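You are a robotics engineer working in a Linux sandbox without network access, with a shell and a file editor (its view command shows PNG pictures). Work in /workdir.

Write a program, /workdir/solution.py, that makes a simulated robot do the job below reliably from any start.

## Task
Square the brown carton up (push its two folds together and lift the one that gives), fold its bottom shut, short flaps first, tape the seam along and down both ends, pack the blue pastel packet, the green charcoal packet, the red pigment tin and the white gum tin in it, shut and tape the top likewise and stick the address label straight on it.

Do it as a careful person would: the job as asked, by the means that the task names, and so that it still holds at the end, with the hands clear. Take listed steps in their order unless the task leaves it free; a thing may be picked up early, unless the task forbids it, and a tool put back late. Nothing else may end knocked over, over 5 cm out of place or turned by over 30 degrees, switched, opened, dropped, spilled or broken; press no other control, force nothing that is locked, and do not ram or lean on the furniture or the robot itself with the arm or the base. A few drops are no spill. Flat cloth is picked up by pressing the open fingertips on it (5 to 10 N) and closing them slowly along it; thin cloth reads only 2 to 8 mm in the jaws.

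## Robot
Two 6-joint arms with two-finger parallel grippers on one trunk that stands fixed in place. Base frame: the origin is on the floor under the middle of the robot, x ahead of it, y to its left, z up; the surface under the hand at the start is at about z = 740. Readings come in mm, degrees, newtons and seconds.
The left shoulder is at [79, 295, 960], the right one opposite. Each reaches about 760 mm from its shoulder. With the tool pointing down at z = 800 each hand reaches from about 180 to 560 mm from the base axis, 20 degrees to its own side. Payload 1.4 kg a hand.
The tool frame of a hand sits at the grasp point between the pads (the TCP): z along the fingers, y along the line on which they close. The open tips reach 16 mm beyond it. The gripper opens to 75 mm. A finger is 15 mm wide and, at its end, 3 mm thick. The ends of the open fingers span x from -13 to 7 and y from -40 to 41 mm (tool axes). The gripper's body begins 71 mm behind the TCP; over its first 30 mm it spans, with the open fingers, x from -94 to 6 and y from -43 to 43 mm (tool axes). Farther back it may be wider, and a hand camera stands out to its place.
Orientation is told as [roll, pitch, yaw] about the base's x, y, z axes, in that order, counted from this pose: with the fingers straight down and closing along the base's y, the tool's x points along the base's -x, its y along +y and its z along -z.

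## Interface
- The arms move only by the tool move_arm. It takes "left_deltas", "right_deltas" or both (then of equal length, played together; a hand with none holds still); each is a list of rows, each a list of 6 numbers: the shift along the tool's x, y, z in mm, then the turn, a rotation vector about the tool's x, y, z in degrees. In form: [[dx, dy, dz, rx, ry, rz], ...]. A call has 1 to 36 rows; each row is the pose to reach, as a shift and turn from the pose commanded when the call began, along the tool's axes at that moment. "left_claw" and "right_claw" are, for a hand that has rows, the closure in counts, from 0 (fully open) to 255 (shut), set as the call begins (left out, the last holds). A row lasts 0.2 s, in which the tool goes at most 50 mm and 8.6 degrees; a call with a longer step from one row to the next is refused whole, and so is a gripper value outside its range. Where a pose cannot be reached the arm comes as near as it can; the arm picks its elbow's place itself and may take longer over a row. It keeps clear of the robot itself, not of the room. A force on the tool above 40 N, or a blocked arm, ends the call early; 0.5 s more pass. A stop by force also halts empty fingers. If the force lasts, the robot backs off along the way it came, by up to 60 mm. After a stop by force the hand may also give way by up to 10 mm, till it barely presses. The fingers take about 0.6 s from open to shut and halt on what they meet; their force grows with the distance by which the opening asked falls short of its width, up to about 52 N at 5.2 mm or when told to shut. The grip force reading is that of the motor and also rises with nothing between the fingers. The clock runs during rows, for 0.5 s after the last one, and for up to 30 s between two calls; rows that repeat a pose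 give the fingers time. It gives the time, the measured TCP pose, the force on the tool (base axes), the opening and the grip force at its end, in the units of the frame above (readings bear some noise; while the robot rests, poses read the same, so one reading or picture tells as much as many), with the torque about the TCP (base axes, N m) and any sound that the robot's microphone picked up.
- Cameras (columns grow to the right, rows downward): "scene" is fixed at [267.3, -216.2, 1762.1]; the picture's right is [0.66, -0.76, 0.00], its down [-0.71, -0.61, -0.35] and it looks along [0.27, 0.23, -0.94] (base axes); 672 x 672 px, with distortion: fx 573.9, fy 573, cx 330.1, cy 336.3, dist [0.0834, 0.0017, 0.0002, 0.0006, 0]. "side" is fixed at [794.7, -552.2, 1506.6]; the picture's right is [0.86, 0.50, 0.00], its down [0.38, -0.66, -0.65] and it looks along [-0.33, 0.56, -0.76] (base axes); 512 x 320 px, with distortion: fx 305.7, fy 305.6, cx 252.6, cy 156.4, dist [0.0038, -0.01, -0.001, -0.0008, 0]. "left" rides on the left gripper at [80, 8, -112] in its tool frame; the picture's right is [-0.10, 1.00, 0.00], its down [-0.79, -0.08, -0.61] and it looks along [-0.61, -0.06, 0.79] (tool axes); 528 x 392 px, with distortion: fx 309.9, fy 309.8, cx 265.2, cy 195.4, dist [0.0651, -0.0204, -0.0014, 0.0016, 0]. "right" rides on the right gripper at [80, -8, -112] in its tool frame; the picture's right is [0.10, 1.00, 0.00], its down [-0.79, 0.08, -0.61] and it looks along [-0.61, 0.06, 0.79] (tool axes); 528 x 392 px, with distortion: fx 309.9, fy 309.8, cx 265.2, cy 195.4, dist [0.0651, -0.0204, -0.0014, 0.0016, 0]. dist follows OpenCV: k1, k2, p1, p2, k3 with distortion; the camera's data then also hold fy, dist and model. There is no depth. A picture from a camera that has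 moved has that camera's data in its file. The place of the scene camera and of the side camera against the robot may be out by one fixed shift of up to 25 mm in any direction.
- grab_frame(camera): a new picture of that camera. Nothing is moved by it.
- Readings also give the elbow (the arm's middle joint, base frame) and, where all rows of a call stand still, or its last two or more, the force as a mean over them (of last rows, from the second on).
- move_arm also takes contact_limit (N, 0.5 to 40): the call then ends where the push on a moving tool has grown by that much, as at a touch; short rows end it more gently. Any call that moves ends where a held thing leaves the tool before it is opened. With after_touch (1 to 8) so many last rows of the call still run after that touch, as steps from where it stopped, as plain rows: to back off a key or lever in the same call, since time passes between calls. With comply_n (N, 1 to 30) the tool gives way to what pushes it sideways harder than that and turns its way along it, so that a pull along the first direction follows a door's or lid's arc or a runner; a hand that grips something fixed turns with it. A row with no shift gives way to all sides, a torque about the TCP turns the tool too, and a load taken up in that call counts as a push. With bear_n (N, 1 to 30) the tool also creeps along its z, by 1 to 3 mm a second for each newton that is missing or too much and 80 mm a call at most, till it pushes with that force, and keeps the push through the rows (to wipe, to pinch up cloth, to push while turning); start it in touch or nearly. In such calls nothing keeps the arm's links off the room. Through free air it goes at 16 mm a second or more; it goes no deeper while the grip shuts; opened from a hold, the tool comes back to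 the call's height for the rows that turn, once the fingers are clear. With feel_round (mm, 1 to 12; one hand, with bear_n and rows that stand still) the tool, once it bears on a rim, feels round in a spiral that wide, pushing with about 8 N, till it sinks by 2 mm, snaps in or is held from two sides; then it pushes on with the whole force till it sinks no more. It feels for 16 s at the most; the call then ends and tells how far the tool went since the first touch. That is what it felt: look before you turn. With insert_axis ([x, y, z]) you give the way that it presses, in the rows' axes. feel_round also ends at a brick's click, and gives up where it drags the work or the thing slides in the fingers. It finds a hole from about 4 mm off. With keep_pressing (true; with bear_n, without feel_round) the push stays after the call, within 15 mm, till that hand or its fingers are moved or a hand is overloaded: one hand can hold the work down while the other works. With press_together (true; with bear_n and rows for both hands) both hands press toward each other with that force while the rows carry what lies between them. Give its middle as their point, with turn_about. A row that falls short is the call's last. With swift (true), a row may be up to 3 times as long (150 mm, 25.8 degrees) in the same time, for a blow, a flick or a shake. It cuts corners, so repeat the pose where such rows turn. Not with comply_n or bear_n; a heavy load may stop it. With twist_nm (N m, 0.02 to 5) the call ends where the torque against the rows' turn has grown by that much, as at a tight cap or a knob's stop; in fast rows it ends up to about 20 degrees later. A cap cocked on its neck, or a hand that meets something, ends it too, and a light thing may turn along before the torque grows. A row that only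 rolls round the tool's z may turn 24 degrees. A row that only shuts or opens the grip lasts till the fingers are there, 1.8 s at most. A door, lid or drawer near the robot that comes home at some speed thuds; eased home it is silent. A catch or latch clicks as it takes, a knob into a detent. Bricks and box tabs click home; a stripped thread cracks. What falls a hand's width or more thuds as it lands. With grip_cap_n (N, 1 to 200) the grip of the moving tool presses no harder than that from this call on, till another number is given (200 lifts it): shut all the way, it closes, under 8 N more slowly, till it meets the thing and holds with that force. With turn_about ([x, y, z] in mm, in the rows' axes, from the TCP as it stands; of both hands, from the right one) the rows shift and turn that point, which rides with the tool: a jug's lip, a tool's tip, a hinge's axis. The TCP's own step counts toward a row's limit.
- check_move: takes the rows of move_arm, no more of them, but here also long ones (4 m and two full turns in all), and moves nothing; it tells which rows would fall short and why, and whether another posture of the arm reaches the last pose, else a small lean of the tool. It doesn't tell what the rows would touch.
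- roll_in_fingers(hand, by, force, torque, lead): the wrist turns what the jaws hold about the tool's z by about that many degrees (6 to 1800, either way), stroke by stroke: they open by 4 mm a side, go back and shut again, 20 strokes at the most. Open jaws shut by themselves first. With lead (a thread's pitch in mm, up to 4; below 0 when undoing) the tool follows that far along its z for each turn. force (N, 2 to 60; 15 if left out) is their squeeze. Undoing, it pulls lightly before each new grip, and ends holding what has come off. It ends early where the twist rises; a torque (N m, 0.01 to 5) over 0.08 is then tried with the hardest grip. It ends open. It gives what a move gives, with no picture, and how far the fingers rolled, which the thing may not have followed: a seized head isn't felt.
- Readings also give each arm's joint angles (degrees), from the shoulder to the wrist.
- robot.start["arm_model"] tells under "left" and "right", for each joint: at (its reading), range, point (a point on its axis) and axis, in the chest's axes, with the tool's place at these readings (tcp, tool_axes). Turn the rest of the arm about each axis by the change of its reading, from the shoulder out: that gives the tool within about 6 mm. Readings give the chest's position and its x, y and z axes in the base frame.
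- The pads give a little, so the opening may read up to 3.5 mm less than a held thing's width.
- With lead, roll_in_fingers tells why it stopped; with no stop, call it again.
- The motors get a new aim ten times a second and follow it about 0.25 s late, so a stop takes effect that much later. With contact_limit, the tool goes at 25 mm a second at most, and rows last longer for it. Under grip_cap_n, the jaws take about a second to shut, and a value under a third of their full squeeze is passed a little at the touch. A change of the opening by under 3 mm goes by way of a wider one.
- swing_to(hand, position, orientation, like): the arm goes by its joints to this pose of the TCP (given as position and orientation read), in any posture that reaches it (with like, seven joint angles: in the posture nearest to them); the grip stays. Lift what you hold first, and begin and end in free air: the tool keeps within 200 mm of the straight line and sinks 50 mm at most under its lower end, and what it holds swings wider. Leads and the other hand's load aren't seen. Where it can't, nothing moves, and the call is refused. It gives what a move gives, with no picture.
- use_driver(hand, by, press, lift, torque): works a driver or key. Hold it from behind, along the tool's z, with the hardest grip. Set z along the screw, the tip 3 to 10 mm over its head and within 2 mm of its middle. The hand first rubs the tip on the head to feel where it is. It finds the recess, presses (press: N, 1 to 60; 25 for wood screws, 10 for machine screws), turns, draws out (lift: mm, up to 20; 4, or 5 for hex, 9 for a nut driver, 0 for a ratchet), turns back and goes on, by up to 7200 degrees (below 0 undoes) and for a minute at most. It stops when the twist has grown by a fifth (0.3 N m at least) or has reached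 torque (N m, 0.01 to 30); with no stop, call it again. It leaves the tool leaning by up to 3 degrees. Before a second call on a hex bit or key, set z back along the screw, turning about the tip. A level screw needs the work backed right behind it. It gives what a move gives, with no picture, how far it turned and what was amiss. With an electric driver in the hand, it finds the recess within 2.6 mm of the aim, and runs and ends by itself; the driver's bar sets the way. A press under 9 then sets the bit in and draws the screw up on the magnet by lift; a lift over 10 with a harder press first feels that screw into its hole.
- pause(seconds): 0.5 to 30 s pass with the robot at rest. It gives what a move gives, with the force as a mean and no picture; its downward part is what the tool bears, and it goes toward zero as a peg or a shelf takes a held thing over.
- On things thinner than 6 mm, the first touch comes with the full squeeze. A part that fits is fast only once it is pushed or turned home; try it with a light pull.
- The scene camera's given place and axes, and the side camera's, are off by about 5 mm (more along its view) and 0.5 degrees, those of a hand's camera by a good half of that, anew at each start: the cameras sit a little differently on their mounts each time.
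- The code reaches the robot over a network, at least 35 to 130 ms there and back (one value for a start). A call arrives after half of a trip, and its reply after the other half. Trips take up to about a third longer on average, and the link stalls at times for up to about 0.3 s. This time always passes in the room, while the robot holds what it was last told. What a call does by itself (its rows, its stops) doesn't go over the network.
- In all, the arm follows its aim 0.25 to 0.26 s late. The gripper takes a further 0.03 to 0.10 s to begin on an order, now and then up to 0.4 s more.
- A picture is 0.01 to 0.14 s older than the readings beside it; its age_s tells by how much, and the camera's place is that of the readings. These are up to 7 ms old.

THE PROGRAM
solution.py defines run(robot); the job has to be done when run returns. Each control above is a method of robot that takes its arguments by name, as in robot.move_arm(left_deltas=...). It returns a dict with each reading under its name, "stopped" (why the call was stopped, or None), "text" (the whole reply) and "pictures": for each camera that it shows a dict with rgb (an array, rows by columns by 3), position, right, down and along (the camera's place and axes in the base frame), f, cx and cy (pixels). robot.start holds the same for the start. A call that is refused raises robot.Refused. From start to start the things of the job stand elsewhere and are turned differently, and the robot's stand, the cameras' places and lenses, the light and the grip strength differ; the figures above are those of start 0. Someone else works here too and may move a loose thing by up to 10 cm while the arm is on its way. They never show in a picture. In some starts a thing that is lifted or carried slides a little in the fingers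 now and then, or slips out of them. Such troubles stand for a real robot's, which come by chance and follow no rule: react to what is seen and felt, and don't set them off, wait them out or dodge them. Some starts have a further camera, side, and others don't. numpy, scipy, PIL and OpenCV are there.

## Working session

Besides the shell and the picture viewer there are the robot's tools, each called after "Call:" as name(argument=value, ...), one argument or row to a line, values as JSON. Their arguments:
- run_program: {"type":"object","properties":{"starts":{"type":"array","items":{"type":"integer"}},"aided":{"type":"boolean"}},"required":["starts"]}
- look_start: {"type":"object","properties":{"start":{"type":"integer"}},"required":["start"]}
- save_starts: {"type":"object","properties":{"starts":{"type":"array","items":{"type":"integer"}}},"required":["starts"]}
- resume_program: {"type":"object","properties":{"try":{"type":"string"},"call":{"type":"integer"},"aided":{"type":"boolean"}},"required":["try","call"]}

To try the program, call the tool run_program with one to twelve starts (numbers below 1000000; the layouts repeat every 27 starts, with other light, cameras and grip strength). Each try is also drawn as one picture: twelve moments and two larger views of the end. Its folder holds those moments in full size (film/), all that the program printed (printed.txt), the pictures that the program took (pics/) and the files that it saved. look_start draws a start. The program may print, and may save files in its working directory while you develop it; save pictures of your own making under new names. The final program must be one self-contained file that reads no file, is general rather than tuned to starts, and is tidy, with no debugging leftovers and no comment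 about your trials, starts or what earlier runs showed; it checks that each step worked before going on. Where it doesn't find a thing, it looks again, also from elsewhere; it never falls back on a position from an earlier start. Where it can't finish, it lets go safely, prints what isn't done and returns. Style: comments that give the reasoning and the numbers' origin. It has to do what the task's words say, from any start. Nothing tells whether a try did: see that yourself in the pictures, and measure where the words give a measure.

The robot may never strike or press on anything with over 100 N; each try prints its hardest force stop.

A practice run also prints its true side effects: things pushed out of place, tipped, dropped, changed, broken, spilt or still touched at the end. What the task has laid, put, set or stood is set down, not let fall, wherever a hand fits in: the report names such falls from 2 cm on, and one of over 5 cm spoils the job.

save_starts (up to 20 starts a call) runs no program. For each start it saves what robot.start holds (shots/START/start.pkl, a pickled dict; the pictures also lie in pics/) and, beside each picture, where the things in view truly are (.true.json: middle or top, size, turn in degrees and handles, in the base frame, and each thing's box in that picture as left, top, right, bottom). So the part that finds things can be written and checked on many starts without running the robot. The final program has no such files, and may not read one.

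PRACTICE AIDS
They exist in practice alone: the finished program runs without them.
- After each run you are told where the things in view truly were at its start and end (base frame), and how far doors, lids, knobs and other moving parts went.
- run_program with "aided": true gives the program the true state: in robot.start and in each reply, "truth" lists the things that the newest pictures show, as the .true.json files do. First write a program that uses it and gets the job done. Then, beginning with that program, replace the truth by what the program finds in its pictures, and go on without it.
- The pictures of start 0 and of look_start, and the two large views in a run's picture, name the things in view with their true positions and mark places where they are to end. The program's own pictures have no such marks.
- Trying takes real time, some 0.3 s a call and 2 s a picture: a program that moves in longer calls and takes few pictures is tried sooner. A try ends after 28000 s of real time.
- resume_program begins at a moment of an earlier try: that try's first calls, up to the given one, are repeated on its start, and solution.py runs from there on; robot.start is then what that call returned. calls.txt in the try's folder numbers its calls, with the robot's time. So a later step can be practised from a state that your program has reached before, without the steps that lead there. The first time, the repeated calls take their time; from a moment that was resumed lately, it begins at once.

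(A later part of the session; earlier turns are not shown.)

```bash
cd /workdir; cat src/87_taping.py src/85_gun.py
```

```text
# ---------------------------------------------------------------- taping

NOSE_DOWN = np.array([-Z, X, -Y]).T
# The roller's way round the carton: its place along the seam and over the carton's middle, the lean of the gun's
# handle toward the left end, and its push along the seam and up.  It has a radius of 12 mm and lays the tape where it
# presses with over 3 N.  The arm is too soft to follow an edge, so each push fades out toward a place just round it.
RollerKey = namedtuple("RollerKey", "along height lean push lift")
FIRST_HALF = [RollerKey(*key) for key in ((160, 10, -20, 0, 0), (141, 3, -20, 0, 0), (135.5, 2, -20, -5, 0),
                                          (135.5, 42, -15, -5, 0), (117, 69, -10, 0, 0), (113, 66, -8, 0, -6.5),
                                          (-20, 66, 0, 0, -6.5))]
SECOND_HALF = [RollerKey(*key) for key in ((-60, 66, 22, 0, -6), (-92, 66, 46, 0, -5.5), (-141, 36, 50, 0, 0),
                                           (-135.5, 32, 50, 4.5, 0), (-135.5, 2, 50, 4.5, -1))]
# Tipped back up, the gun brings its blade on to the tape.
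CUT, CLEAR = RollerKey(-135.5, 2, 28, 3, 0), RollerKey(-165, 10, 42, 0, 0)
# Where the left fingertips hold the flaps down: astride the seam, and then on the far flap alone.
ON_SEAM, HOLDING_PUSH = vec(-80, 0, HEIGHT / 2 + BOARD), 15


def roller_goal(pose, key, grasp):
    """The right hand's goal for a key of the roller's way, with the carton at a pose."""
    place, axes = chained(pose, (vec(key.along, 0, key.height), about(1, -key.lean) @ NOSE_DOWN @ grasp[1]))
    return Goal(place, axes, pose[1] @ vec(key.push, 0, key.lift))


def seam_holds(pose):
    return [chained(pose, (ON_SEAM, about(1, -lean) @ DOWN)) for lean in (36, 30, 42, 24, 50)]


def choose_taping_spot(scene, lower):
    """Where the right hand can lead the gun along the whole seam while the left one holds the carton."""
    x, y, yaw = grid(np.arange(370, 540, 10.0), np.arange(-170, 20, 15.0), np.arange(-62, -25, 4.0))
    spots, arms = on_table(x, y, yaw), scene.body.arms
    poses, others = standing(spots, 90, lower, (90, 90)).pose, scene.parts("carton", "gun", *GOODS)
    gunner, room = holding_gun(copy(arms["right"]), TAPING_GRASP), Room(others, Room.CLOSE_GUARD)
    rolling = np.min([ease(gunner, *roller_goal(poses, key, TAPING_GRASP)[:2], room, HANDLE)
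                      for key in (*FIRST_HALF[::2], *SECOND_HALF[1::3], CUT, CLEAR)], 0)
    holding = np.max([ease(arms["left"], *hold, Room(others), 75) for hold in seam_holds(poses)], 0)
    outline = carried(spots, FOOTPRINT)
    spare = np.minimum(free_plan([corners_of(part) for part in others])(outline).min(-1) - 30,
                       outline[..., 0].min(-1) - scene.edges[0] + 30)
    # Near the middle, both hands also reach the long flaps and the end walls well.
    liking = -((x - 420) / 130) ** 2 - ((y + 70) / 80) ** 2 - ((yaw + 40) / 22) ** 2
    k = best_of(2 * rolling + holding + np.minimum(spare, 0) / 8 + liking, "tape the carton")
    return spots[0][k], spots[1][k]


def side_holds(scene, grasp):
    """Goals at which the shut left fingertips press on the far flap, clear of the gun's further way.

    The best comes first; each further one leaves more room between the right hand and the left arm.
    """
    left, right, pose = *scene.body.arms.values(), scene.things["carton"].pose
    postures = np.array([right.joints(*roller_goal(pose, key, grasp)[:2])[0] for key in (FIRST_HALF[-1], *SECOND_HALF, CUT)])
    gunners, wrists = [right.balls(q) for q in postures], right.chain(postures)
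    (axes, liking), alongs = cone(-Z, 76, 4000), np.arange(-90, 40, 30)
    places = carried(pose, vec(*[(along, 65, ON_SEAM[2]) for along in alongs]))
    # Held down near its middle, the carton is the least apt to turn.
    scores = np.array([ease(left, place, axes, scene.room(), touching=True) + liking / 2 - abs(along) / 150
                       for place, along in zip(places, alongs)])
    elbow_room = np.zeros(scores.shape)
    for place, score, room in zip(places, scores, elbow_room):
        able = np.isfinite(score)
        q, raised = (left.joints(place + up * Z, axes[able])[0] for up in (0, 25))
        down = left.balls(q, 0)
        gaps = np.min([ball_gap(left.balls(raised, 0), gunners[0]), *[ball_gap(down, gunner) for gunner in gunners]], 0)
        room[able] = cdist(left.chain(q).points[:, 2], wrists.place + wrists.axes @ vec(-44, 0, -81)).min(1)
        # The robot keeps a hand some 170 mm from the other arm's elbow.
        score[able] += np.where(gaps > 8, np.minimum(gaps / 12, 3) + np.minimum(room[able] - 200, 0) / 20, -np.inf)
    while True:
        i, k = best_of(scores, "hold the carton beside the gun")
        yield Goal(places[i], axes[k], -HOLDING_PUSH * Z)
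        scores[elbow_room < elbow_room[i, k] + 10] = -np.inf


def tape_seam(scene):
    """Run tape up the right end, along the seam and down the left end, and cut it."""
    body, arm = scene.body, scene.body.arms["right"]
    fetch_gun(scene)

    def roller(*keys):
        return [roller_goal(scene.things["carton"].pose, key, grasp) for key in keys]

    def roll(key, hold):
        """Go on to a key.  Gives the roller's place in the carton's axes."""
        goal, = roller(key)
        # The left hand takes up much of the roller's push, which the table's friction alone would barely hold.
        body.move({"right": goal, "left": hold._replace(force=hold.force - goal.force * vec(0.6, 0.6, 0.5))}, step=8, rows=4)
        scene.check_hold("right")
        if not key.push and not key.lift:
            body.settle("right", within=4)
        return carried(inverse(scene.things["carton"].pose), body.pose("right")[0])[0]

    def check_on_seam(place):
        if abs(place[1]) > 18 or abs(place[2] - FIRST_HALF[-1].height) > 14:
            raise GiveUp("the roller is not on the seam")

    def let_go(hold):
        body.move({"left": [Goal(hold.place + 5 * Z), Goal(hold.place + 40 * Z)]}, rows=2)

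    grasp = TAPING_GRASP
    body.travel({"right": roller(RollerKey(170, 130, -10, 0, 0))[0]}, scene.room())
    scene.check_hold("right")
    grasp = true_grasp(scene)
    scene.in_hand["right"] = scene.in_hand["right"]._replace(grasp=grasp)
    holding_gun(arm, grasp)
    carton = see_carton(scene, hands=("left", "left"))

    holds = seam_holds(carton.pose)
    hold = Goal(*holds[best_of([ease(body.arms["left"], place[None], axes[None], scene.room("carton"), 75)[0]
                                for place, axes in holds], "hold the seam")[0]], -HOLDING_PUSH * Z)
    body.travel({"left": Goal(hold.place + 80 * Z, hold.axes)}, scene.room(), {"left": 75})
    body.settle("left")
    scene.carton_doubts = [carton, folded(carton, LONG, 90)]
    body.move({"left": [Goal(hold.place + 42 * Z), Goal(hold.place + 20 * Z, None, -5 * Z), hold]}, rows=3)
    scene.things["carton"] = scene.carton_doubts[-1]

    body.move({"right": roller(RollerKey(175, 60, -15, 0, 0), FIRST_HALF[0])}, step=15)
    body.settle("right")
    body.heard.clear()
    for key in FIRST_HALF[1:]:
        place = roll(key, hold)
        if key.push:
            # The roller feels where the end wall really is.
            slid = min(0, place[0] - key.along + 3) * scene.things["carton"].axes[:, 0]
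            scene.things["carton"] = scene.things["carton"].changed(np.r_[slid, np.zeros(12)])
        if key.lift:
            check_on_seam(place)

    # While the roller keeps the flaps down, the left hand looks at the carton again and gets out of the gun's way.
    let_go(hold)
    carton = see_carton(scene, 8, 0, 0, ("left",))
    scene.carton_doubts = [carton]
    check_on_seam(carried(inverse(carton.pose), body.pose("right")[0])[0])
    body.grip("left", 0)
    for hold in side_holds(scene, grasp):
        body.travel({"left": Goal(hold.place + 25 * Z, hold.axes)}, scene.room())
        body.move({"left": [Goal(hold.place + 4 * Z), hold._replace(force=0.8 * hold.force)]}, rows=3)
        if body.allowed("right", roller(*SECOND_HALF, CUT, CLEAR)):
            break
        let_go(hold)
    for key in SECOND_HALF:
        roll(key, hold)
    for lean in (CUT.lean, CUT.lean - 10, CUT.lean - 20):
        if "snap" not in body.heard:
            roll(CUT._replace(lean=lean), hold)
    roll(CLEAR, hold)
    let_go(hold)
    put_gun_back(scene)


def tape_shows(scene, hand):
    """Whether tape lies along that hand's half of the seam and down its end: it is more orange than the board beside it."""
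    carton, s, views = scene.things["carton"], SIDE[hand], []
    points = vec(*[(s * along, 0, HEIGHT / 2 + BOARD) for along in range(5, 116, 10)],
                 *[(s * (LENGTH / 2 + BOARD), 0, HEIGHT / 2 - down) for down in range(6, 27, 4)])
    taped = np.zeros(len(points), bool)
    scene.step_aside(other(hand))
    for _ in range(4):
        views.append(view := scene.look(hand, carried(carton.pose, points[~taped]), distances=(220, 360), unlike=views))
        found = scene.eyes.fit(carton, [view], sliding(carton, 4, 2))
        pixels, depth = view.project(scene.eyes.camera(view), carried(found.pose, points[:, None] + np.outer((-45, -8, 8, 45), Y)))
        warm = tones(view.sample(view.image, pixels)[..., :3])[1]
        # The tape's redness stands out by about 0.5.
        taped |= view.shows(pixels, depth).all(1) & (warm[:, 1:3].min(1) - warm[:, ::3].mean(1) > 0.2)
        if min(taped[:12].mean(), taped[12:].mean()) > 0.8:
            return True
    return False


# ---------------------------------------------------------------- handling the tape gun

# The gun's weight and its centre of gravity, and balls that cover its handle, roll and nose.
GUN_LOAD = 3.9, vec(-130, 48, 0)
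GUN_BALLS = vec(*[(x, 33.5, 0, 19) for x in (-280, -250, -220)],
                *[(-107 + 36 * c, 60.5 + 36 * s, z, 20) for c, s in zip(*cs(np.arange(0, 360, 45))) for z in (-8, 8)],
                *[(x, y, z, 15) for x, y in ((0, 0), (-25, 15), (-50, 10)) for z in (-14, 14)])
HANDLE, GUN_JAWS = 21, 62
# Poses of the fingertips on the handle, as near to the roll as they fit.  The wrist can only hold the gun nose down
# with the camera toward the nose; where the gun is kept, it can mostly only take it the other way round.
TAPING_GRASP = vec(-190, 33.5, -18.5), about(1, -8) @ np.diag([1.0, -1, -1])
SHIFTING_GRASPS = [(vec(-200 - max(0, 22 - lean), 33.5, -18), about(1, -lean) @ DOWN) for lean in range(0, 56, 5)]


def holding_gun(arm, grasp):
    """The arm with the gun in its fingers; from now on its goals are those of the roller."""
    place, axes = inverse(grasp)
    own = place + TIP, axes
    arm.point, arm.opening = own[0], HANDLE
    arm.load = GUN_LOAD[0], carried(own, GUN_LOAD[1])[0]
    arm.held = np.c_[carried(own, GUN_BALLS[:, :3]), GUN_BALLS[:, 3]]
    return arm


def gun_ease(scene, poses, grasp):
    """How well the empty right hand comes down to a grasp of the gun, lying at each of the poses."""
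    places, axes = chained(poses, grasp)
    return np.min([ease(scene.body.arms["right"], places + up * Z, axes, scene.room("gun"), GUN_JAWS) for up in (0, 70)], 0)


def take_gun(scene, grasp):
    body = scene.body
    place, axes = chained(scene.things["gun"].pose, grasp)
    body.travel({"right": Goal(place + 70 * Z, axes)}, scene.room(), {"right": GUN_JAWS})
    place, axes = scene.hover("gun", "right", grasp, 70)
    body.move({"right": Goal(place + 45 * Z, axes)}, rows=2)
    body.settle("right")
    body.move({"right": Goal(place)}, step=9)
    body.grip("right", 0, rows=5, grip_cap_n=200)
    gun = scene.things.pop("gun")
    scene.gun_home, scene.in_hand["right"] = scene.gun_home or gun.pose, Held("gun", gun, grasp, HANDLE)
    holding_gun(body.arms["right"], grasp)
    body.move({"right": Goal(gun.place + 14 * Z)}, step=5)
    scene.check_hold("right")


def put_gun(scene, pose):
    """Lower the gun from just above a pose on the table, and let it go."""
    body, axes = scene.body, pose[1] @ scene.in_hand["right"].grasp[1]
    body.move({"right": Goal(pose[0] + 14 * Z, axes)}, step=12)
    body.settle("right")
    body.move({"right": Goal(pose[0], axes)}, step=5)
    scene.check_hold("right")
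    body.arms["right"].empty()
    body.move({"right": body.aim("right")}, rows=3)
    body.grip("right", GUN_JAWS)
    scene.things[scene.in_hand.pop("right").name] = Thing(gun_parts, pose)
    body.move({"right": Goal(body.aim("right").place + 70 * Z)}, step=14)
    scene.confirm("gun", "right")


def put_gun_back(scene):
    """Lay the gun down again where it was taken from."""
    _, gun, grasp, _ = scene.in_hand["right"]
    scene.body.travel({"left": ASIDE, "right": Goal(gun.place + 70 * Z, gun.axes @ grasp[1])}, scene.room())
    put_gun(scene, gun.pose)


def shift_gun(scene, poses, merit):
    """Move the gun, barely clear of the table, to the best of the poses that one grasp serves."""
    here = scene.things["gun"].pose
    scores = [merit + gun_ease(scene, poses, grasp) + gun_ease(scene, (here[0][None], here[1][None]), grasp)
              for grasp in SHIFTING_GRASPS]
    g, k = best_of(scores, "move the gun")
    grasp, pose = SHIFTING_GRASPS[g], (poses[0][k], poses[1][k])
    take_gun(scene, grasp)
    scene.body.carry_low("right", Goal(pose[0], pose[1] @ grasp[1]), scene.room("gun"))
    put_gun(scene, pose)


def ready_gun(scene):
    """Lay the gun beside the carton's way, turned so that it can be taken for taping."""
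    middles, axes = on_table(*grid(np.arange(240, 600, 12.0), np.arange(-660, -300, 12.0), np.arange(0, 100, 6.0)))
    poses = middles - axes @ GUN_LOAD[1] + GUN_HEIGHT * Z, axes
    centres, radii = carried(poses, GUN_BALLS[:, :3]), GUN_BALLS[:, 3]
    from_things = (free_plan([corners_of(part) for part in scene.parts("gun")])(centres) - radii).min(-1)
    from_zones = (free_plan(carton_zones(scene))(centres) - radii).min(-1)
    # The handle may stick out over the table's edge.
    spare = np.min([(from_things - 20) / 20, (from_zones - 30) / 90, (middles[:, 0] - scene.edges[0] - 60) / 30], 0)
    able = np.flatnonzero(spare > 0)
    merit = 2 * spare[able].clip(max=1) + 2 * gun_ease(scene, (poses[0][able], axes[able]), TAPING_GRASP)
    merit -= norm(poses[0][able] - scene.things["gun"].place) / 400
    best = np.argsort(-merit)[:300]
    shift_gun(scene, (poses[0][able[best]], axes[able[best]]), merit[best])


def fetch_gun(scene):
    """Take the gun in the grasp for taping, and lift it."""
    for _ in range(3):
        place, axes = scene.things["gun"].pose
        if gun_ease(scene, (place[None], axes[None]), TAPING_GRASP)[0] > -0.7:
            take_gun(scene, TAPING_GRASP)
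            return scene.body.move({"right": Goal(scene.in_hand["right"].thing.place + 70 * Z)}, step=12)
        ready_gun(scene)
    raise GiveUp("the gun could not be laid ready")


def held_gun_parts(pads, slip):
    """The gun in the taping grasp with the TCP at a pose, after it has slid and turned between the pads."""
    pose = chained(stepped(pads, slip), inverse(chained(TAPING_GRASP, (-TIP, np.eye(3)))))
    return gun_parts(pose, ()) + gun_underside_parts(pose, ())


def true_grasp(scene):
    """How the gun sits in the fingers, as the left camera shows it: its weight may have turned it between the pads."""
    arm, views = scene.body.arms["right"], []
    pads = arm.chain(scene.body.q("right"))[:2]
    gun = Thing(held_gun_parts, pads, np.zeros(6))
    points = carried(gun.parts()[0].pose, vec((10, 0, 0), (-50, 0, 0), (-107, 110, 0), (-160, 40, 0), (-220, 33, 0)))
    for count in range(5):
        views.append(scene.look("left", points, distances=(260, 400), unlike=views))
        if count:
            found = scene.eyes.fit(gun, views, np.r_[np.zeros(6), 6, 2, 4, 2, 8, 1.5])
            if found.share > 0.5:
                return chained(inverse(found.parts()[0].pose), chained(pads, (TIP, np.eye(3))))
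    raise GiveUp("the gun was not seen in the fingers")
```

```bash
cd /workdir; cat src/92_label.py src/90_packing.py src/65_places.py
```

```text
# ---------------------------------------------------------------- the label

# Where the fingertips hold the label: 14 mm in from the end that overhangs the feeder by 33 mm.
PINCH = vec(0, -43, 0)
# From there it reaches 100 mm, and droops by about so many degrees more than the fingers slope.
LABEL_REACH, DROOP = 100, 11
# At this slope of the fingers, the gripper's body stays clear of the carton's top.
LAYING_SLOPE = 35
# Its place, as the instruction card shows it: on the near flap, with its length along the seam.
LABEL_ON_CARTON = vec(0, -40, HEIGHT / 2 + BOARD), rz(-90)
# The label is pressed on at these points in turn, from its far end to the held one and from its middle outward.
DABS = vec(*[(x, y, 0) for y in np.linspace(51, -51, 7) for x in (0, 16, 32, -16, -32)])
LABEL_STRIP = block(-38, 38, 0, 28.5, -0.3, 0.3)


def held_label_parts(pose, shape):
    """The label hanging from its pinched point.  shape: how it has slid and turned in the fingers, and its droop."""
    pose = stepped(pose, vec(*shape[:2], 0, 0, 0, shape[2]))
    edge, parts = carried(pose, vec(0, -57, 0) - PINCH), []
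    for share in (0.2, 0.9, 1.2, 1.3):
        parts.append(Part(LABEL_STRIP, (edge.ravel(), pose[1] @ about(0, -share * shape[3])), "pale"))
        edge = edge + 28.5 * parts[-1].pose[1][:, 1]
    return parts


def laying_way(spot, chord):
    """The pose of the label's pinched point as it swings down about the far end, which touches first and sticks."""
    return chained(spot, (57 * Y + about(0, -chord) @ (-LABEL_REACH * Y), about(0, -LAYING_SLOPE)))


def choose_pinch(scene):
    """The fingers' axes on the label, and the slope at which they take it; the less it is bent and skewed the better."""
    skew, flip, slope = grid(np.arange(-30, 31, 10), [0, 180], np.arange(5, 46, 5))
    grips, label = rz(skew) @ axes_from(Y, X) @ rz(flip), scene.things["label"]
    scores = [ease(scene.body.arms["left"], carried(label.pose, PINCH - back * Y), label.axes @ about(0, -slope) @ grips,
                   scene.room("label", "carton"), 30) for back in (0, 45)]
    k = best_of(np.min(scores, 0) - slope / 20 - np.abs(skew) / 30, "take the label")
    return grips[k], slope[k]


def labelling_spot(scene, grip, pinching):
    """The nearest spot at which the carton is clear of the left hand at the feeder, and suits it for laying the label."""
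    arm, carton, others = scene.body.arms["left"], scene.things["carton"], scene.parts("carton")
    here = *carton.place[:2], heading(carton.axes[:, 0])
    x, y, yaw = (np.r_[now, values] for now, values in
                 zip(here, grid(np.arange(360, 540, 15.0), np.arange(-290, 0, 15.0), np.arange(-90, -29, 10.0))))
    spots, (centres, radii) = on_table(x, y, yaw), arm.balls(arm.joints(*pinching)[0], 30)
    poses, outline = standing(spots, 90, (90, 90), (90, 90)).pose, carried(spots, FOOTPRINT)
    beyond = np.abs(carried(inverse(poses), centres.reshape(-1, 3))) - (vec(LENGTH, WIDTH, HEIGHT) / 2 + BOARD)
    from_hand = (norm(beyond.clip(min=0)) - np.tile(radii, len(centres))).min(-1)
    # On its way there it keeps clear of the other things, and the fingertips need room at its ends.
    gap, now = free_plan([corners_of(part) for part in others]), outline[0]
    from_things = np.min([gap(now + share * (outline - now)).min(-1) for share in (0.3, 0.6, 1)], 0)
    reach = norm((carried(spots, LENGTH / 2 * X)[:, 0] - shoulder("right"))[:, :2])
    spare = np.min([from_hand - 25, from_things - min(30, from_things[0]), outline[..., 0].min(-1) - scene.edges[0] + 30,
                    545 - reach], 0)
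    laying = [ease(arm, place, axes @ grip, Room(others)) for place, axes in
              (laying_way(chained(poses, LABEL_ON_CARTON), chord) for chord in (0, 60))]
    merit = np.min(laying, 0) + np.minimum(spare, 0) / 5 - norm(outline - now).max(-1) / 300
    while True:
        k, = best_of(merit, "label the carton")
        with suppress(GiveUp):
            if k == 0 or carrying_ways(scene, sliding_poses(carton, (spots[0][k], spots[1][k]))):
                return spots[0][k], spots[1][k]
        merit[norm(outline - outline[k]).max(-1) < 25] = -np.inf


def take_label(scene):
    """Peel the label off the feeder, one finger over it and one under it."""
    body, (grip, slope) = scene.body, choose_pinch(scene)

    def at(back=0, up=0):
        return Goal(*chained(scene.things["label"].pose, (PINCH + vec(0, -back, up), about(0, -slope) @ grip)))

    slide_to(scene, labelling_spot(scene, grip, poses_between(at(45), at(), 3)), 15)
    scene.step_aside("right")
    # From close by, a label that fills the picture no longer looks whiter than the rest.
    scene.things["label"] = Thing(rigid((LABEL, "pale")), scene.things["label"].pose)
    scene.look("left", outline_of(scene.things["label"]), distances=(190, 330))
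    unmoved = scene.confirm("label", "left")
    scene.things["feeder"] = Thing(feeder_parts, chained(scene.things["label"].pose, inverse(LABEL_ON_FEEDER)))
    if not unmoved:
        raise GiveUp("the label was no longer in its place")
    body.travel({"left": at(45)}, scene.room(), {"left": 30})
    body.settle("left")
    body.move({"left": at()}, step=10)
    body.settle("left")
    body.grip("left", 0, rows=5, grip_cap_n=200)
    body.move({"left": [at(0, 6), at(10, 20), at(30, 45), at(55, 75)]}, step=7)
    scene.in_hand["left"] = Held("label", scene.things.pop("label"), (ORIGIN, grip), 0)
    outline = outline_of(Thing(held_label_parts, (ORIGIN, np.eye(3)), (0, 0, 0, DROOP)))
    body.arms["left"].held = np.c_[outline @ grip + TIP, np.full(len(outline), 4)]


def label_in_fingers(scene, grip):
    """The grasp that the left hand truly has on the label, as the right camera shows it."""
    tips, views = scene.body.pose("left"), []
    label = Thing(held_label_parts, (tips[0], tips[1] @ grip.T), (0, 0, 0, DROOP))
    for count in range(5):
        views.append(scene.look("right", outline_of(label)[::3], distances=(220, 360), unlike=views))
        if count:
            found = scene.eyes.fit(label, views, np.r_[0, 0, 2, 3, 3, 0, 5, 5, 6, 4])
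            if found.share > 0.5:
                return chained(inverse(stepped((ORIGIN, np.eye(3)), vec(*found.shape[:2], 0, 0, 0, found.shape[2]))),
                               (ORIGIN, grip))
    scene.body.arms["left"].empty()
    scene.things["label"] = scene.in_hand.pop("left").thing
    raise GiveUp("the label was not seen in the fingers")


def dabbing_axes(scene, spot):
    """How the shut right fingers stand to press all over the label, clear of the left hand that still holds it."""
    right, left = scene.body.arms["right"], scene.body.arms["left"].balls(scene.body.q("left"))
    axes, liking = cone(-Z, 50, 4000)
    score = liking + np.min([ease(right, place, axes, scene.room(), touching=True)
                             for place in carried(spot, DABS[[2, 4, -3, -1]])], 0)
    able = np.isfinite(score)
    gaps = np.min([ball_gap(right.balls(right.joints(place, axes[able])[0], 0), left) for place in carried(spot, DABS[15:20])], 0)
    score[able] += np.where(gaps > 8, np.minimum(gaps / 12, 2), -np.inf)
    return axes[best_of(score, "press the label on")]


def stick_label(scene):
    """Lay the label on the carton with the left hand, and press it on all over with the right one."""
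    body = scene.body
    if "left" not in scene.in_hand:
        take_label(scene)
    grip, chords = scene.in_hand["left"].grasp[1], np.linspace(LAYING_SLOPE + DROOP + 4, 4, 6)
    place, axes = laying_way(chained(scene.things["carton"].pose, LABEL_ON_CARTON), chords[0])
    body.travel({"left": Goal(place + 35 * Z, axes @ grip)}, scene.room())
    body.settle("left")
    grasp = label_in_fingers(scene, grip)
    spot = chained(see_carton(scene, 4, 0, 0, ("right", "right"), from_here=True).pose, LABEL_ON_CARTON)
    first, *way = (Goal(*chained(laying_way(spot, chord), grasp)) for chord in chords)
    body.move({"left": first._replace(place=first.place + 8 * Z)}, step=8)
    body.settle("left", within=1)
    body.move({"left": [first, *way]}, step=6)
    body.arms["left"].held = NOTHING

    def dabs(points):
        return [goal for place in carried(spot, points)
                for goal in (Goal(place + 9 * Z), Goal(place, None, -6 * Z), Goal(place, None, -6 * Z), Goal(place + 9 * Z))]

    body.grip("right", 0)
    body.travel({"right": Goal(carried(spot, DABS[0])[0] + 30 * Z, dabbing_axes(scene, spot))}, scene.room())
    body.settle("right")
    body.move({"right": dabs(DABS[:20]) + dabs(DABS[15:16])[:2]}, rows=2)
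    # The glue clings to the lower finger, which is drawn out from under the label while the right hand holds that down.
    body.move({"left": Goal(way[-1].place + 4 * Z)}, {"left": 9}, rows=3)
    del scene.in_hand["left"]
    body.move({"left": [Goal(way[-1].place - back * spot[1][:, 1] + up * Z) for back, up in ((22, 5), (50, 25))]}, step=4)
    body.move({"right": dabs(DABS[15:16])[-1]}, rows=2)
    scene.step_aside("left")
    body.move({"right": dabs(DABS[20:])}, rows=2)
    body.move({"right": Goal(body.aim("right").place + 40 * Z)})
    body.grip("right", 75)
    label, views = Thing(rigid((LABEL, "pale")), spot), []
    for _ in range(2):
        views.append(scene.look("right", corners_of(label.parts()[0]), distances=(220, 360), unlike=views))
    found = scene.eyes.fit(label, views, sliding(label, 6, 4))
    if found.share < 0.5 or abs(wrap(heading(found.axes[:, 0]) - heading(spot[1][:, 0]))) > 8:
        raise GiveUp("the label was not seen lying straight on the carton")


# ---------------------------------------------------------------- packing

def turn_over(scene):
    """Stand the carton on its taped bottom at the packing spot, in two quarter turns."""
    if scene.things["carton"].axes[2, 2] > 0.5:
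        slide_to(scene, scene.packing_spot, 40)
    while scene.things["carton"].axes[2, 2] > -0.5:
        carry_carton(scene, quarter_turn(scene.things["carton"], scene.packing_spot))
        see_carton(scene, 10, 0, 0)
    carton = scene.things["carton"]
    spot = on_table(*carton.place[:2], heading(carton.axes[:, 0]))
    scene.things["carton"] = standing(spot, 180 - carton.shape[CORNER], (90, 90), (0, 0))
    scene.turned_over = True


# How far across the carton each of the goods goes, and on what.  The gripper is 86 mm wide and 200 mm long, so it
# only gets down near the middle; the ends have to stay empty anyway, for the short flaps to be creased.
PACKING = {"blue packet": (33, None), "green packet": (-31, None),
           "red tin": (33, "blue packet"), "white tin": (-31, "green packet")}


def packed_pose(scene, name, grasp):
    """The pose of one of the goods in the carton, as the upright hand puts it there."""
    across, under = PACKING[name]
    place = vec(4, across, BOARD - HEIGHT / 2)
    if under:
        place[1:] = np.clip(scene.packed[under][1], across - 5, across + 5), place[2] + extent(under)[2]
    axes = DOWN @ grasp[1].T
    return chained(scene.things["carton"].pose, (place - (foot(name) @ axes.T)[:, 2].min() * Z, axes))


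def way_in(arm, place, axes):
    """Goals from over the flaps down to a pose in the carton.  High up, the hand has to lean in order to reach."""
    top, way = TABLE + HEIGHT + FLAP + 55, []
    leans = turn(np.cross(place - shoulder(arm.hand), Z), np.arange(0, 36, 1.5)) @ axes
    for level in np.linspace(top, place[2] + 45, 4):
        margins = arm.joints(vec(*place[:2], level), leans)[1]
        way.append(Goal(vec(*place[:2], level), leans[np.argmax(np.minimum(margins, 3))]))
    return way


def pack(scene, name):
    """Put one of the goods down in the open carton."""
    body, arm, lean = scene.body, scene.body.arms["left"], grasps(name)[1]
    park(scene, name)
    grasp = take(scene, "left", name, np.where(lean < 10, -(lean / 5) ** 2, -np.inf))
    body.move({"left": Goal(body.aim("left").place + 35 * Z)})
    body.travel({"left": way_in(arm, *chained(packed_pose(scene, name, grasp), grasp))[0]}, scene.room())
    scene.check_hold("left")
    see_carton(scene, 4, 0, 3, ("left",), from_here=True)
    pose = packed_pose(scene, name, grasp)
    way = way_in(arm, *chained(pose, grasp))
    body.travel({"left": way[0]}, scene.room())
    body.move({"left": way[1]}, step=15)
    body.settle("left")
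    body.move({"left": way[2:]}, step=15)
    set_down(scene, "left", pose)
    body.move({"left": way[::-1]}, step=20)
    thing = scene.things.pop(name)
    found = scene.eyes.fit(thing, [scene.picture("left")], np.r_[5, 5, 4, 0, 0, 4 * ("packet" in name)])
    scene.packed[name] = carried(inverse(scene.things["carton"].pose), found.place)[0]


# ---------------------------------------------------------------- where to work

def free_plan(outlines, edges=(0, 1000)):
    """A function that tells how far points are from the convex hulls of the outlines and from the table's edges."""
    free = ((PLAN[..., 0] > edges[0]) & (PLAN[..., 1] < edges[1])).astype(np.uint8)
    for points in outlines:
        cv2.fillConvexPoly(free, cv2.convexHull(((points - PLAN[0, 0])[:, 1::-1] / CELL).round().astype(np.int32)), 0)
    distances = CELL * cv2.distanceTransform(free, cv2.DIST_L2, 5)

    def gap(points):
        cells = ((points - PLAN[0, 0])[..., :2] / CELL).round().astype(int).clip(0, np.array(free.shape) - 1)
        return distances[cells[..., 0], cells[..., 1]]
    return gap


def on_table(x, y, yaw):
    return np.stack(np.broadcast_arrays(x, y, TABLE), -1), rz(yaw)


def carried(pose, points):
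    return pose[0][..., None, :] + points @ transposed(pose[1])


# The outline of the flat carton, and of that with room for a fingertip beside each fold.
FLAT_OUTLINE = vec(*[(x, y, 0) for x in np.linspace(-120, 290, 18) for y in (-137, 137)],
                   *[(x, y, 0) for x in (-120, 290) for y in np.linspace(-137, 137, 12)])
SQUARING_OUTLINE = np.vstack([FLAT_OUTLINE, [(x, y, 0) for x in (-175, 325) for y in (-40, 0, 40)]])
FOOTPRINT = block(-124, 124, -89, 89, 0, 1).corners


def squaring_merit(scene, x, y, yaw):
    """How well the flat carton lies for both hands, and so that the right one can get at its bottom flaps after."""
    gap = free_plan([corners_of(part) for part in scene.parts("carton", *GOODS)])
    clear = gap(carried(on_table(x, y, yaw), SQUARING_OUTLINE)).min(-1)
    return (np.minimum(clear - 22, 0) / 10 + np.minimum(x - max(430, scene.edges[0] + 75), 0) / 25
            - ((x - 440) / 70) ** 2 - ((y + 70) / 75) ** 2 - ((yaw + 88) / 14) ** 2)


def choose_places(scene):
    """Where the carton is squared, folded and taped, and where the left hand can reach down into it."""
    x, y, yaw = grid(np.arange(380, 500, 6.0), np.arange(-160, 30, 8.0), np.arange(-100, -69, 3.0))
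    k = np.argmax(squaring_merit(scene, x, y, yaw))
    scene.squaring_spot = on_table(x[k], y[k], yaw[k])
    scene.taping_spots = {"bottom": choose_taping_spot(scene, (0, 0)), "top": choose_taping_spot(scene, (90, 90))}
    # Pointing straight down, the left hand reaches 470 mm from its shoulder; its end wall lies 120 mm nearer.
    x = max(390, scene.edges[0] + 92)
    scene.packing_spot, scene.folding_spot = (on_table(x, 300 - np.sqrt(max(0, reach ** 2 - (x - 60) ** 2)), -90)
                                              for reach in (450, 520))


def carton_zones(scene):
    """The parts of the table that the carton is going to pass over."""
    squaring = np.vstack([carried(pose, SQUARING_OUTLINE) for pose in (scene.squaring_spot, scene.things["carton"].pose)])
    spots = scene.folding_spot, scene.packing_spot, *scene.taping_spots.values()
    working = np.vstack([carried(pose, FOOTPRINT) for pose in spots])
    return [squaring, working] if scene.things["carton"].build is lying_carton_parts else [working]
```

```bash
cd /workdir; cat src/60_scene.py src/45_finding.py src/55_choosing.py
```

```text
# ---------------------------------------------------------------- looking

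# Joint angles at which an arm waits out of the way, over its own end of the table.
ASIDE = vec(-50, -12, 95, 55, 90, 0)
ORIENTATIONS = cone(-Z, 95, 13000)[0]


def patch(x, y, depth, breadth):
    """A grid of points on the table."""
    return vec(*[(x + i * depth / 2, y + j * breadth / 2, TABLE + 20) for i in (-1, 0, 1) for j in (-1, -0.3, 0.3, 1)])


# Until the things are found, the hands keep out of all the space that they might fill.
UNKNOWN_ROOM = Room([fixed(block(150, 1200, -900, 900, 0, 810)), fixed(block(500, 1200, -300, 500, 0, 830)),
                     fixed(block(640, 1200, -900, 900, 0, 1020))])
CARTON_AREA, GUN_AREA = patch(430, -200, 330, 520), patch(450, -530, 380, 200)
NEAR_GOODS_AREA, FAR_GOODS_AREA = patch(400, 170, 320, 520), patch(620, 100, 300, 460)
WHOLE_TABLE = [("left", NEAR_GOODS_AREA), ("left", FAR_GOODS_AREA), ("right", CARTON_AREA), ("right", GUN_AREA)]


def resting(build, height=0, shape=()):
    return Thing(build, ((TABLE + height) * Z, np.eye(3)), shape)


# What is searched for: a sample of the thing, and the headings that it may have.
SOUGHT = {"carton": (resting(lying_carton_parts, 0, [FLAT_CORNER] + [0] * 8), np.arange(-150, -29, 4)),
          "gun": (resting(gun_parts, GUN_HEIGHT), np.arange(-60, 90, 5)),
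          "label": (resting(label_parts, 75), np.arange(-175, 0, 6)),
          **{name: (resting(build), np.arange(0, 180, 10) if "packet" in name else [0]) for name, build in GOODS.items()}}


def sliding(thing, shift, turn):
    """The spread of a thing that can only slide and turn on the table."""
    return np.r_[shift, shift, 0, 0, 0, turn, np.zeros(len(thing.shape))]


# A thing in the fingers: its name, the thing as it lay before, the fingertips' pose on it and the width between them.
Held = namedtuple("Held", "name thing grasp width")


class Scene:
    """The robot and all that it knows of the table."""

    def __init__(self, robot):
        self.body = Body(robot)
        self.eyes = Eyes(self.body.arms)
        self.things = {}
        self.turned_over = False
        self.packed = {}            # the goods that are in the carton, with their places in its axes
        self.in_hand = {}           # for each hand that holds a thing, the Held
        self.lost = {}              # for each hand that has lost a thing, the Held and where the hand was
        self.carton_doubts = []     # other states in which the carton may be, if the present step goes wrong
        self.gun_home = None        # the pose in which the gun lay when it was first taken
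        self.edges = None           # x of the table's front edge, y of its left edge
        self.rng = np.random.default_rng(0)
        self.first_views = {hand: self.view_of(hand, robot.start) for hand in HANDS}

    def parts(self, *without):
        return [part for name, thing in self.things.items() if name not in without for part in thing.parts()]

    def room(self, *without):
        return Room(self.parts(*without))

    def view_of(self, hand, reply):
        body = self.body
        # The other arm is masked out, but not what it holds.
        bare = copy(body.arms[other(hand)])
        bare.held = NOTHING
        return View(reply["pictures"][hand], body.arms[hand], body.q(hand), body.opening(hand), bare.balls(body.q(other(hand))))

    def picture(self, hand):
        return self.view_of(hand, self.body.robot.grab_frame(camera=hand))

    def vantage(self, hand, points, room, distances=(230, 420), unlike=()):
        """A free posture, not far off, from which the camera sees the points, and differently from earlier views."""
        body, lens, n = self.body, self.first_views[hand], len(ORIENTATIONS)
        arm, axes = body.arms[hand], ORIENTATIONS @ MOUNT[hand][1]
        # The lower half of the picture is mostly filled by the fingers.
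        sight = apply(axes, unit(self.rng.uniform((-0.3, -0.4, 1), (0.3, -0.05, 1), (n, 3))))
        eye = points.mean(0) - sight * self.rng.uniform(*distances, (n, 1))
        q, margin = arm.joints(eye + apply(ORIENTATIONS, arm.point - MOUNT[hand][0]), ORIENTATIONS)
        q, eye, axes, sight = (a[(margin > 4) & (sight[:, 2] < -0.45)] for a in (q, eye, axes, sight))
        seen = lens.shows(*lens.project((ORIGIN, np.eye(3)), (points - eye[:, None]) @ axes))
        merit = -0.5 * sight[:, 2] - np.abs(q - body.drives[hand].aim).max(1) / 250
        if unlike:
            merit += np.min([norm(sight - unit(points.mean(0) - self.eyes.camera(view)[0])).clip(max=0.7)
                             + (norm((q - view.q)[:, :5]) / 60 + 2 * (view.hand != hand)).clip(max=1.3)
                             for view in unlike], 0)
        free = body.gap_function(hand, room, body.drives[other(hand)].aim)
        others = body.arms[other(hand)].balls(body.q(other(hand)))
        best = np.argsort(-merit - 3 * seen.mean(1))[:500]
        best = best[free(q[best]) > 30][:120]
        if not len(best):
            raise GiveUp(f"the {hand} hand finds no place to look from")
        rays = points[:, None] + np.linspace(0.12, 0.9, 14)[:, None] * (eye[best, None, None] - points[:, None])
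        clear = (room.gaps(rays, 0).min(-1) > 6) & (ball_gap((rays, np.zeros(14)), others) > 10)
        return q[best[np.argmax(merit[best] + 3 * (seen[best] & clear).mean(1))]]

    def look(self, hand, points, room=None, **wishes):
        room = room or self.room()
        for tries_left in (2, 1, 0):
            try:
                self.body.travel({hand: self.vantage(hand, points, room, **wishes)}, room)
                return self.picture(hand)
            except GiveUp:
                if not tries_left:
                    raise

    def holds(self, hand):
        # The pads give, so the opening reads up to 3.5 mm less than the width.
        return -7 < self.body.opening(hand) - self.in_hand[hand].width < 4

    def check_hold(self, hand):
        if not self.holds(hand):
            raise GiveUp(f"the {self.in_hand[hand].name} is not in the fingers")

    def hover(self, name, hand, grasp, height):
        """Bring the open hand to so high over a grasp of a thing, till its camera agrees to within a few mm."""
        for _ in range(4):
            before = self.things[name]
            if not self.confirm(name, hand):
                raise GiveUp(f"the {name} was no longer in its place")
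            place, axes = chained(self.things[name].pose, grasp)
            if norm(self.things[name].place - before.place) < 5 and self.things[name].share > 0.55:
                break
            self.body.move({hand: Goal(place + height * Z, axes)}, rows=2)
        return place, axes

    def step_aside(self, *hands):
        self.body.travel({hand: ASIDE for hand in hands}, self.room())

    def search(self, name, views, learn=False, spread=(7, 5)):
        """Search the whole table for a thing, and note where it is.  False if the views do not show it."""
        sample, yaws = SOUGHT[name]
        spread = sliding(sample, spread[0], spread[1] * (len(yaws) > 1))
        for guess, score in candidates(self.eyes, views, sample, yaws, self.edges, self.parts(name)):
            found = self.eyes.fit(guess, views, spread, learn) if score > 0.3 else guess
            if found.share > 0.48:
                self.things[name] = found
                return True
        return False

    def hunt(self, name, views, areas, room=None, **wishes):
        """Search the views for a thing, then further ones of the (hand, area)s till it shows."""
        for hand, area in [*areas, (None, None)]:
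            if views and self.search(name, views, **wishes):
                return
            if hand:
                self.body.travel({other(hand): ASIDE}, room or self.room())
                views.append(self.look(hand, area, room, distances=(280, 480), unlike=views))
        raise GiveUp(f"the {name} was not found")

    def confirm(self, name, *hands):
        """Take a thing's place anew from where the hands are.  False if it had to be looked for from elsewhere."""
        old, views = self.things[name], [self.picture(hand) for hand in hands]
        least = 0.25 if old.faint else 0.5
        found = self.eyes.fit(old, views, sliding(old, 5, 4 * (len(SOUGHT[name][1]) > 1)), least=0.8 * least)
        if found.share > least and norm(found.place - old.place) < 14:
            self.things[name], found.faint = found, old.faint
            return True
        corners = outline_of(old)
        around = patch(*corners.mean(0)[:2], *(np.ptp(corners, axis=0)[:2] + 160))
        views.append(self.look(hands[-1], around, unlike=views))
        self.hunt(name, views, [(hands[0], around), *WHOLE_TABLE])
        self.things[name].faint = norm(self.things[name].place - old.place) < 14
        return False


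def survey(scene):
    """Find everything, from postures that differ enough to tell the arms' errors as well."""
    views = list(scene.first_views.values())
    for hand, areas in (("right", [CARTON_AREA] * 3 + [FAR_GOODS_AREA, CARTON_AREA, CARTON_AREA, GUN_AREA, GUN_AREA]),
                        ("left", [NEAR_GOODS_AREA, FAR_GOODS_AREA] * 2 + [CARTON_AREA] * 4)):
        scene.body.travel({other(hand): ASIDE}, UNKNOWN_ROOM)
        for area in areas:
            views.append(scene.look(hand, area, UNKNOWN_ROOM, distances=(330, 520), unlike=views))
    interpret(scene, views)


def interpret(scene, views):
    eyes, things = scene.eyes, scene.things
    # The flat carton is large enough to be found while the cameras' poses are still some degrees off.
    scene.edges = table_edges(eyes, views)[0] + 15, 600
    scene.hunt("carton", views, [("left", CARTON_AREA), ("right", CARTON_AREA)], UNKNOWN_ROOM, learn=True, spread=(20, 5))
    scene.edges = table_edges(eyes, views)
    scene.hunt("gun", views, [("right", GUN_AREA)] * 2, UNKNOWN_ROOM, learn=True)
    # Sunlight on the table can look as white as the card, so only the back right is searched for it.
    back_right = scene.edges[0] + 330, 80
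    foot, _ = next(candidates(eyes, views, resting(card_foot_parts), np.arange(-111, -68, 3), back_right, scene.parts()))
    things["card"] = Thing(card_parts, foot.pose)
    elsewhere = [("left", FAR_GOODS_AREA), ("left", NEAR_GOODS_AREA), ("right", FAR_GOODS_AREA), ("right", CARTON_AREA)]
    scene.hunt("label", views, elsewhere, UNKNOWN_ROOM, learn=True)
    things["feeder"] = Thing(feeder_parts, chained(things["label"].pose, inverse(LABEL_ON_FEEDER)))
    for name in GOODS:
        scene.hunt(name, views, elsewhere, UNKNOWN_ROOM)
    things["carton"] = eyes.fit(things["carton"], views, sliding(things["carton"], 5, 2))


# ---------------------------------------------------------------- finding things on the table

# The table as a plan of square cells; rows run along x, columns along y.
CELL = 4.0
PLAN = np.stack(np.meshgrid(np.arange(110, 950, CELL), np.arange(-760, 600, CELL), [0.0], indexing="ij"), -1)[:, :, 0]


def corners_of(part):
    return part.pose[0] + part.shape.corners @ part.pose[1].T


def outline_of(thing):
    return np.vstack([corners_of(part) for part in thing.parts()])


def colour_plan(eyes, views, colour, height, known=()):
    """How far the views agree, from 0 to 1, that each cell has the colour; known parts are looked past."""
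    total, count = 0, 0.5
    for view in views:
        camera = eyes.camera(view)
        covered = np.zeros(view.free.shape, np.float32)
        for part in known:
            corners, depths = view.project(camera, corners_of(part))
            if depths.min() > 20:
                cv2.fillConvexPoly(covered, cv2.convexHull(corners.astype(np.int32)), 1)
        pixels, depth = view.project(camera, PLAN + height * Z)
        seen = view.shows(pixels, depth) & (view.sample(covered, pixels) == 0)
        total = total + seen * likeness(colour, view.sample(view.image, pixels))
        count = count + seen
    return (total / count).astype(np.float32)


def table_edges(eyes, views):
    """x of the table's front edge and y of its left one: where the plan turns grey along most of a line."""
    grey = colour_plan(eyes, views, "grey", TABLE)
    xs, ys = PLAN[:, 0, 0], PLAN[0, :, 1]
    step = np.r_[-np.linspace(0.2, 1, 8), np.linspace(1, 0.2, 8)]
    front = xs[np.correlate(grey[xs < 500][:, np.abs(ys + 100) < 500].mean(1), step).argmax() + 8] - CELL / 2
    near = (xs > front + 20) & (xs < 540)
    return front, ys[ys > 350][np.correlate(grey[near][:, ys > 350].mean(0), step).argmin() + 8] - CELL / 2


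def candidates(eyes, views, thing, yaws, edges, known):
    """Poses at which the thing's footprint has its colours and the band round it has not, the best first."""
    scores = np.zeros((len(yaws), *PLAN.shape[:2]), np.float32)
    for colour in sorted({part.colour for part in thing.parts()} - {None, "pale"}):
        pieces = [corners_of(part) - thing.place for part in thing.parts() if part.colour == colour]
        corners = np.vstack(pieces)
        # A white thing shows best by its lit top, the others by their sides.
        height = corners[:, 2].max() if colour == "white" else corners[:, 2].mean()
        plan = colour_plan(eyes, views, colour, thing.place[2] + height, known)
        # The floor tells nothing: it is as brown as a carton that juts out over it.
        plan[(PLAN[..., 0] < edges[0]) | (PLAN[..., 1] > edges[1])] = 0.5 * (colour == "brown")
        half = int(norm(corners).max() / CELL) + 6
        for score, yaw in zip(scores, yaws):
            inside = np.zeros((2 * half + 1,) * 2, np.float32)
            for piece in pieces:
                cells = (piece @ rz(yaw).T)[:, 1::-1] / CELL + half
                cv2.fillConvexPoly(inside, cv2.convexHull((16 * cells).astype(np.int32)), 1, shift=4)
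            band = cv2.dilate(inside, np.ones((9, 9))) - inside
            score += cv2.filter2D(plan, -1, inside / inside.sum() - band / band.sum(), borderType=cv2.BORDER_REPLICATE)
    for _ in range(3):
        k, i, j = np.unravel_index(scores.argmax(), scores.shape)
        yield Thing(thing.build, (PLAN[i, j] + thing.place[2] * Z, rz(yaws[k]) @ thing.axes), thing.shape), scores.max()
        scores[:, norm(PLAN - PLAN[i, j]) < 40] = -1


# ---------------------------------------------------------------- choosing postures

def cone(direction, spread, count=9000):
    """Orientations whose fingers point within so many degrees of a direction, and a liking that is -1 at the rim."""
    share, round_it, roll = np.random.default_rng(0).random((3, count))
    return axes_from(direction, vec(1, 2, 3)) @ rz(360 * round_it) @ about(0, spread * share ** 0.5) @ rz(360 * roll), -share


def grid(*values):
    return [a.ravel() for a in np.meshgrid(*values, indexing="ij")]


def ease(arm, places, axes, room, opening=0, touching=False):
    """How well the arm takes poses: 0 at best, down to -2 near its limits or the room, and -inf beyond them."""
    q, margin = arm.joints(places, axes)
    able = margin > 1
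    centres, radii = arm.balls(q[able], opening)
    # The hand is placed by its tip, so more clearance is wanted the farther a part is from that.
    wanted = np.minimum(1 + 0.06 * norm(centres - arm.pose(q[able])[0][:, None]), 12)
    spare = (room.gaps(centres, radii) / wanted)[:, touching * TIP_BALLS:].min(-1) - 1
    score = np.full(margin.shape, -np.inf)
    score[able] = np.where(spare > 0, np.minimum(margin[able] / 10, 1) + np.minimum(spare, 1) - 2, -np.inf)
    return score


def best_of(scores, what):
    if not np.isfinite(scores).any():
        raise GiveUp(f"no posture was found to {what}")
    return np.unravel_index(np.argmax(scores), np.shape(scores))


def steer(arm, places, rooms, cones):
    """Orientations, as steady as may be, in which the shut fingertips alone touch each of the places in turn."""
    layers = []
    for place, room, (choices, liking) in zip(places, rooms, cones):
        score = ease(arm, place, choices, room, touching=True) + liking
        best_of(score, f"bring the {arm.hand} fingertips to {place.round()}")
        kept = np.argsort(-score)[:min(900, np.isfinite(score).sum())]
        # A turn of 10 degrees between two places, of the tool or of the wrist's joints, weighs as much as 0.3 of ease.
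        marks = np.c_[2 * choices[kept].reshape(-1, 9), arm.joints(place, choices[kept])[0][:, 3:] / 45]
        total, source = score[kept], None
        if layers:
            before = layers[-1]
            steps = before[2][:, None] - cdist(before[1], marks, "sqeuclidean")
            total, source = total + steps.max(0), steps.argmax(0)
        layers.append((choices[kept], marks, total, source))
    k, way = np.argmax(layers[-1][2]), []
    for kept, _, _, source in layers[::-1]:
        way.insert(0, kept[k])
        k = None if source is None else source[k]
    return way


def fence(place, away):
    """A wall through the place that keeps a hand from going the given (level) way, where the other hand works."""
    return Part(block(0, 200, -150, 150, -500, 600), (place, rz(heading(away))), None)
```

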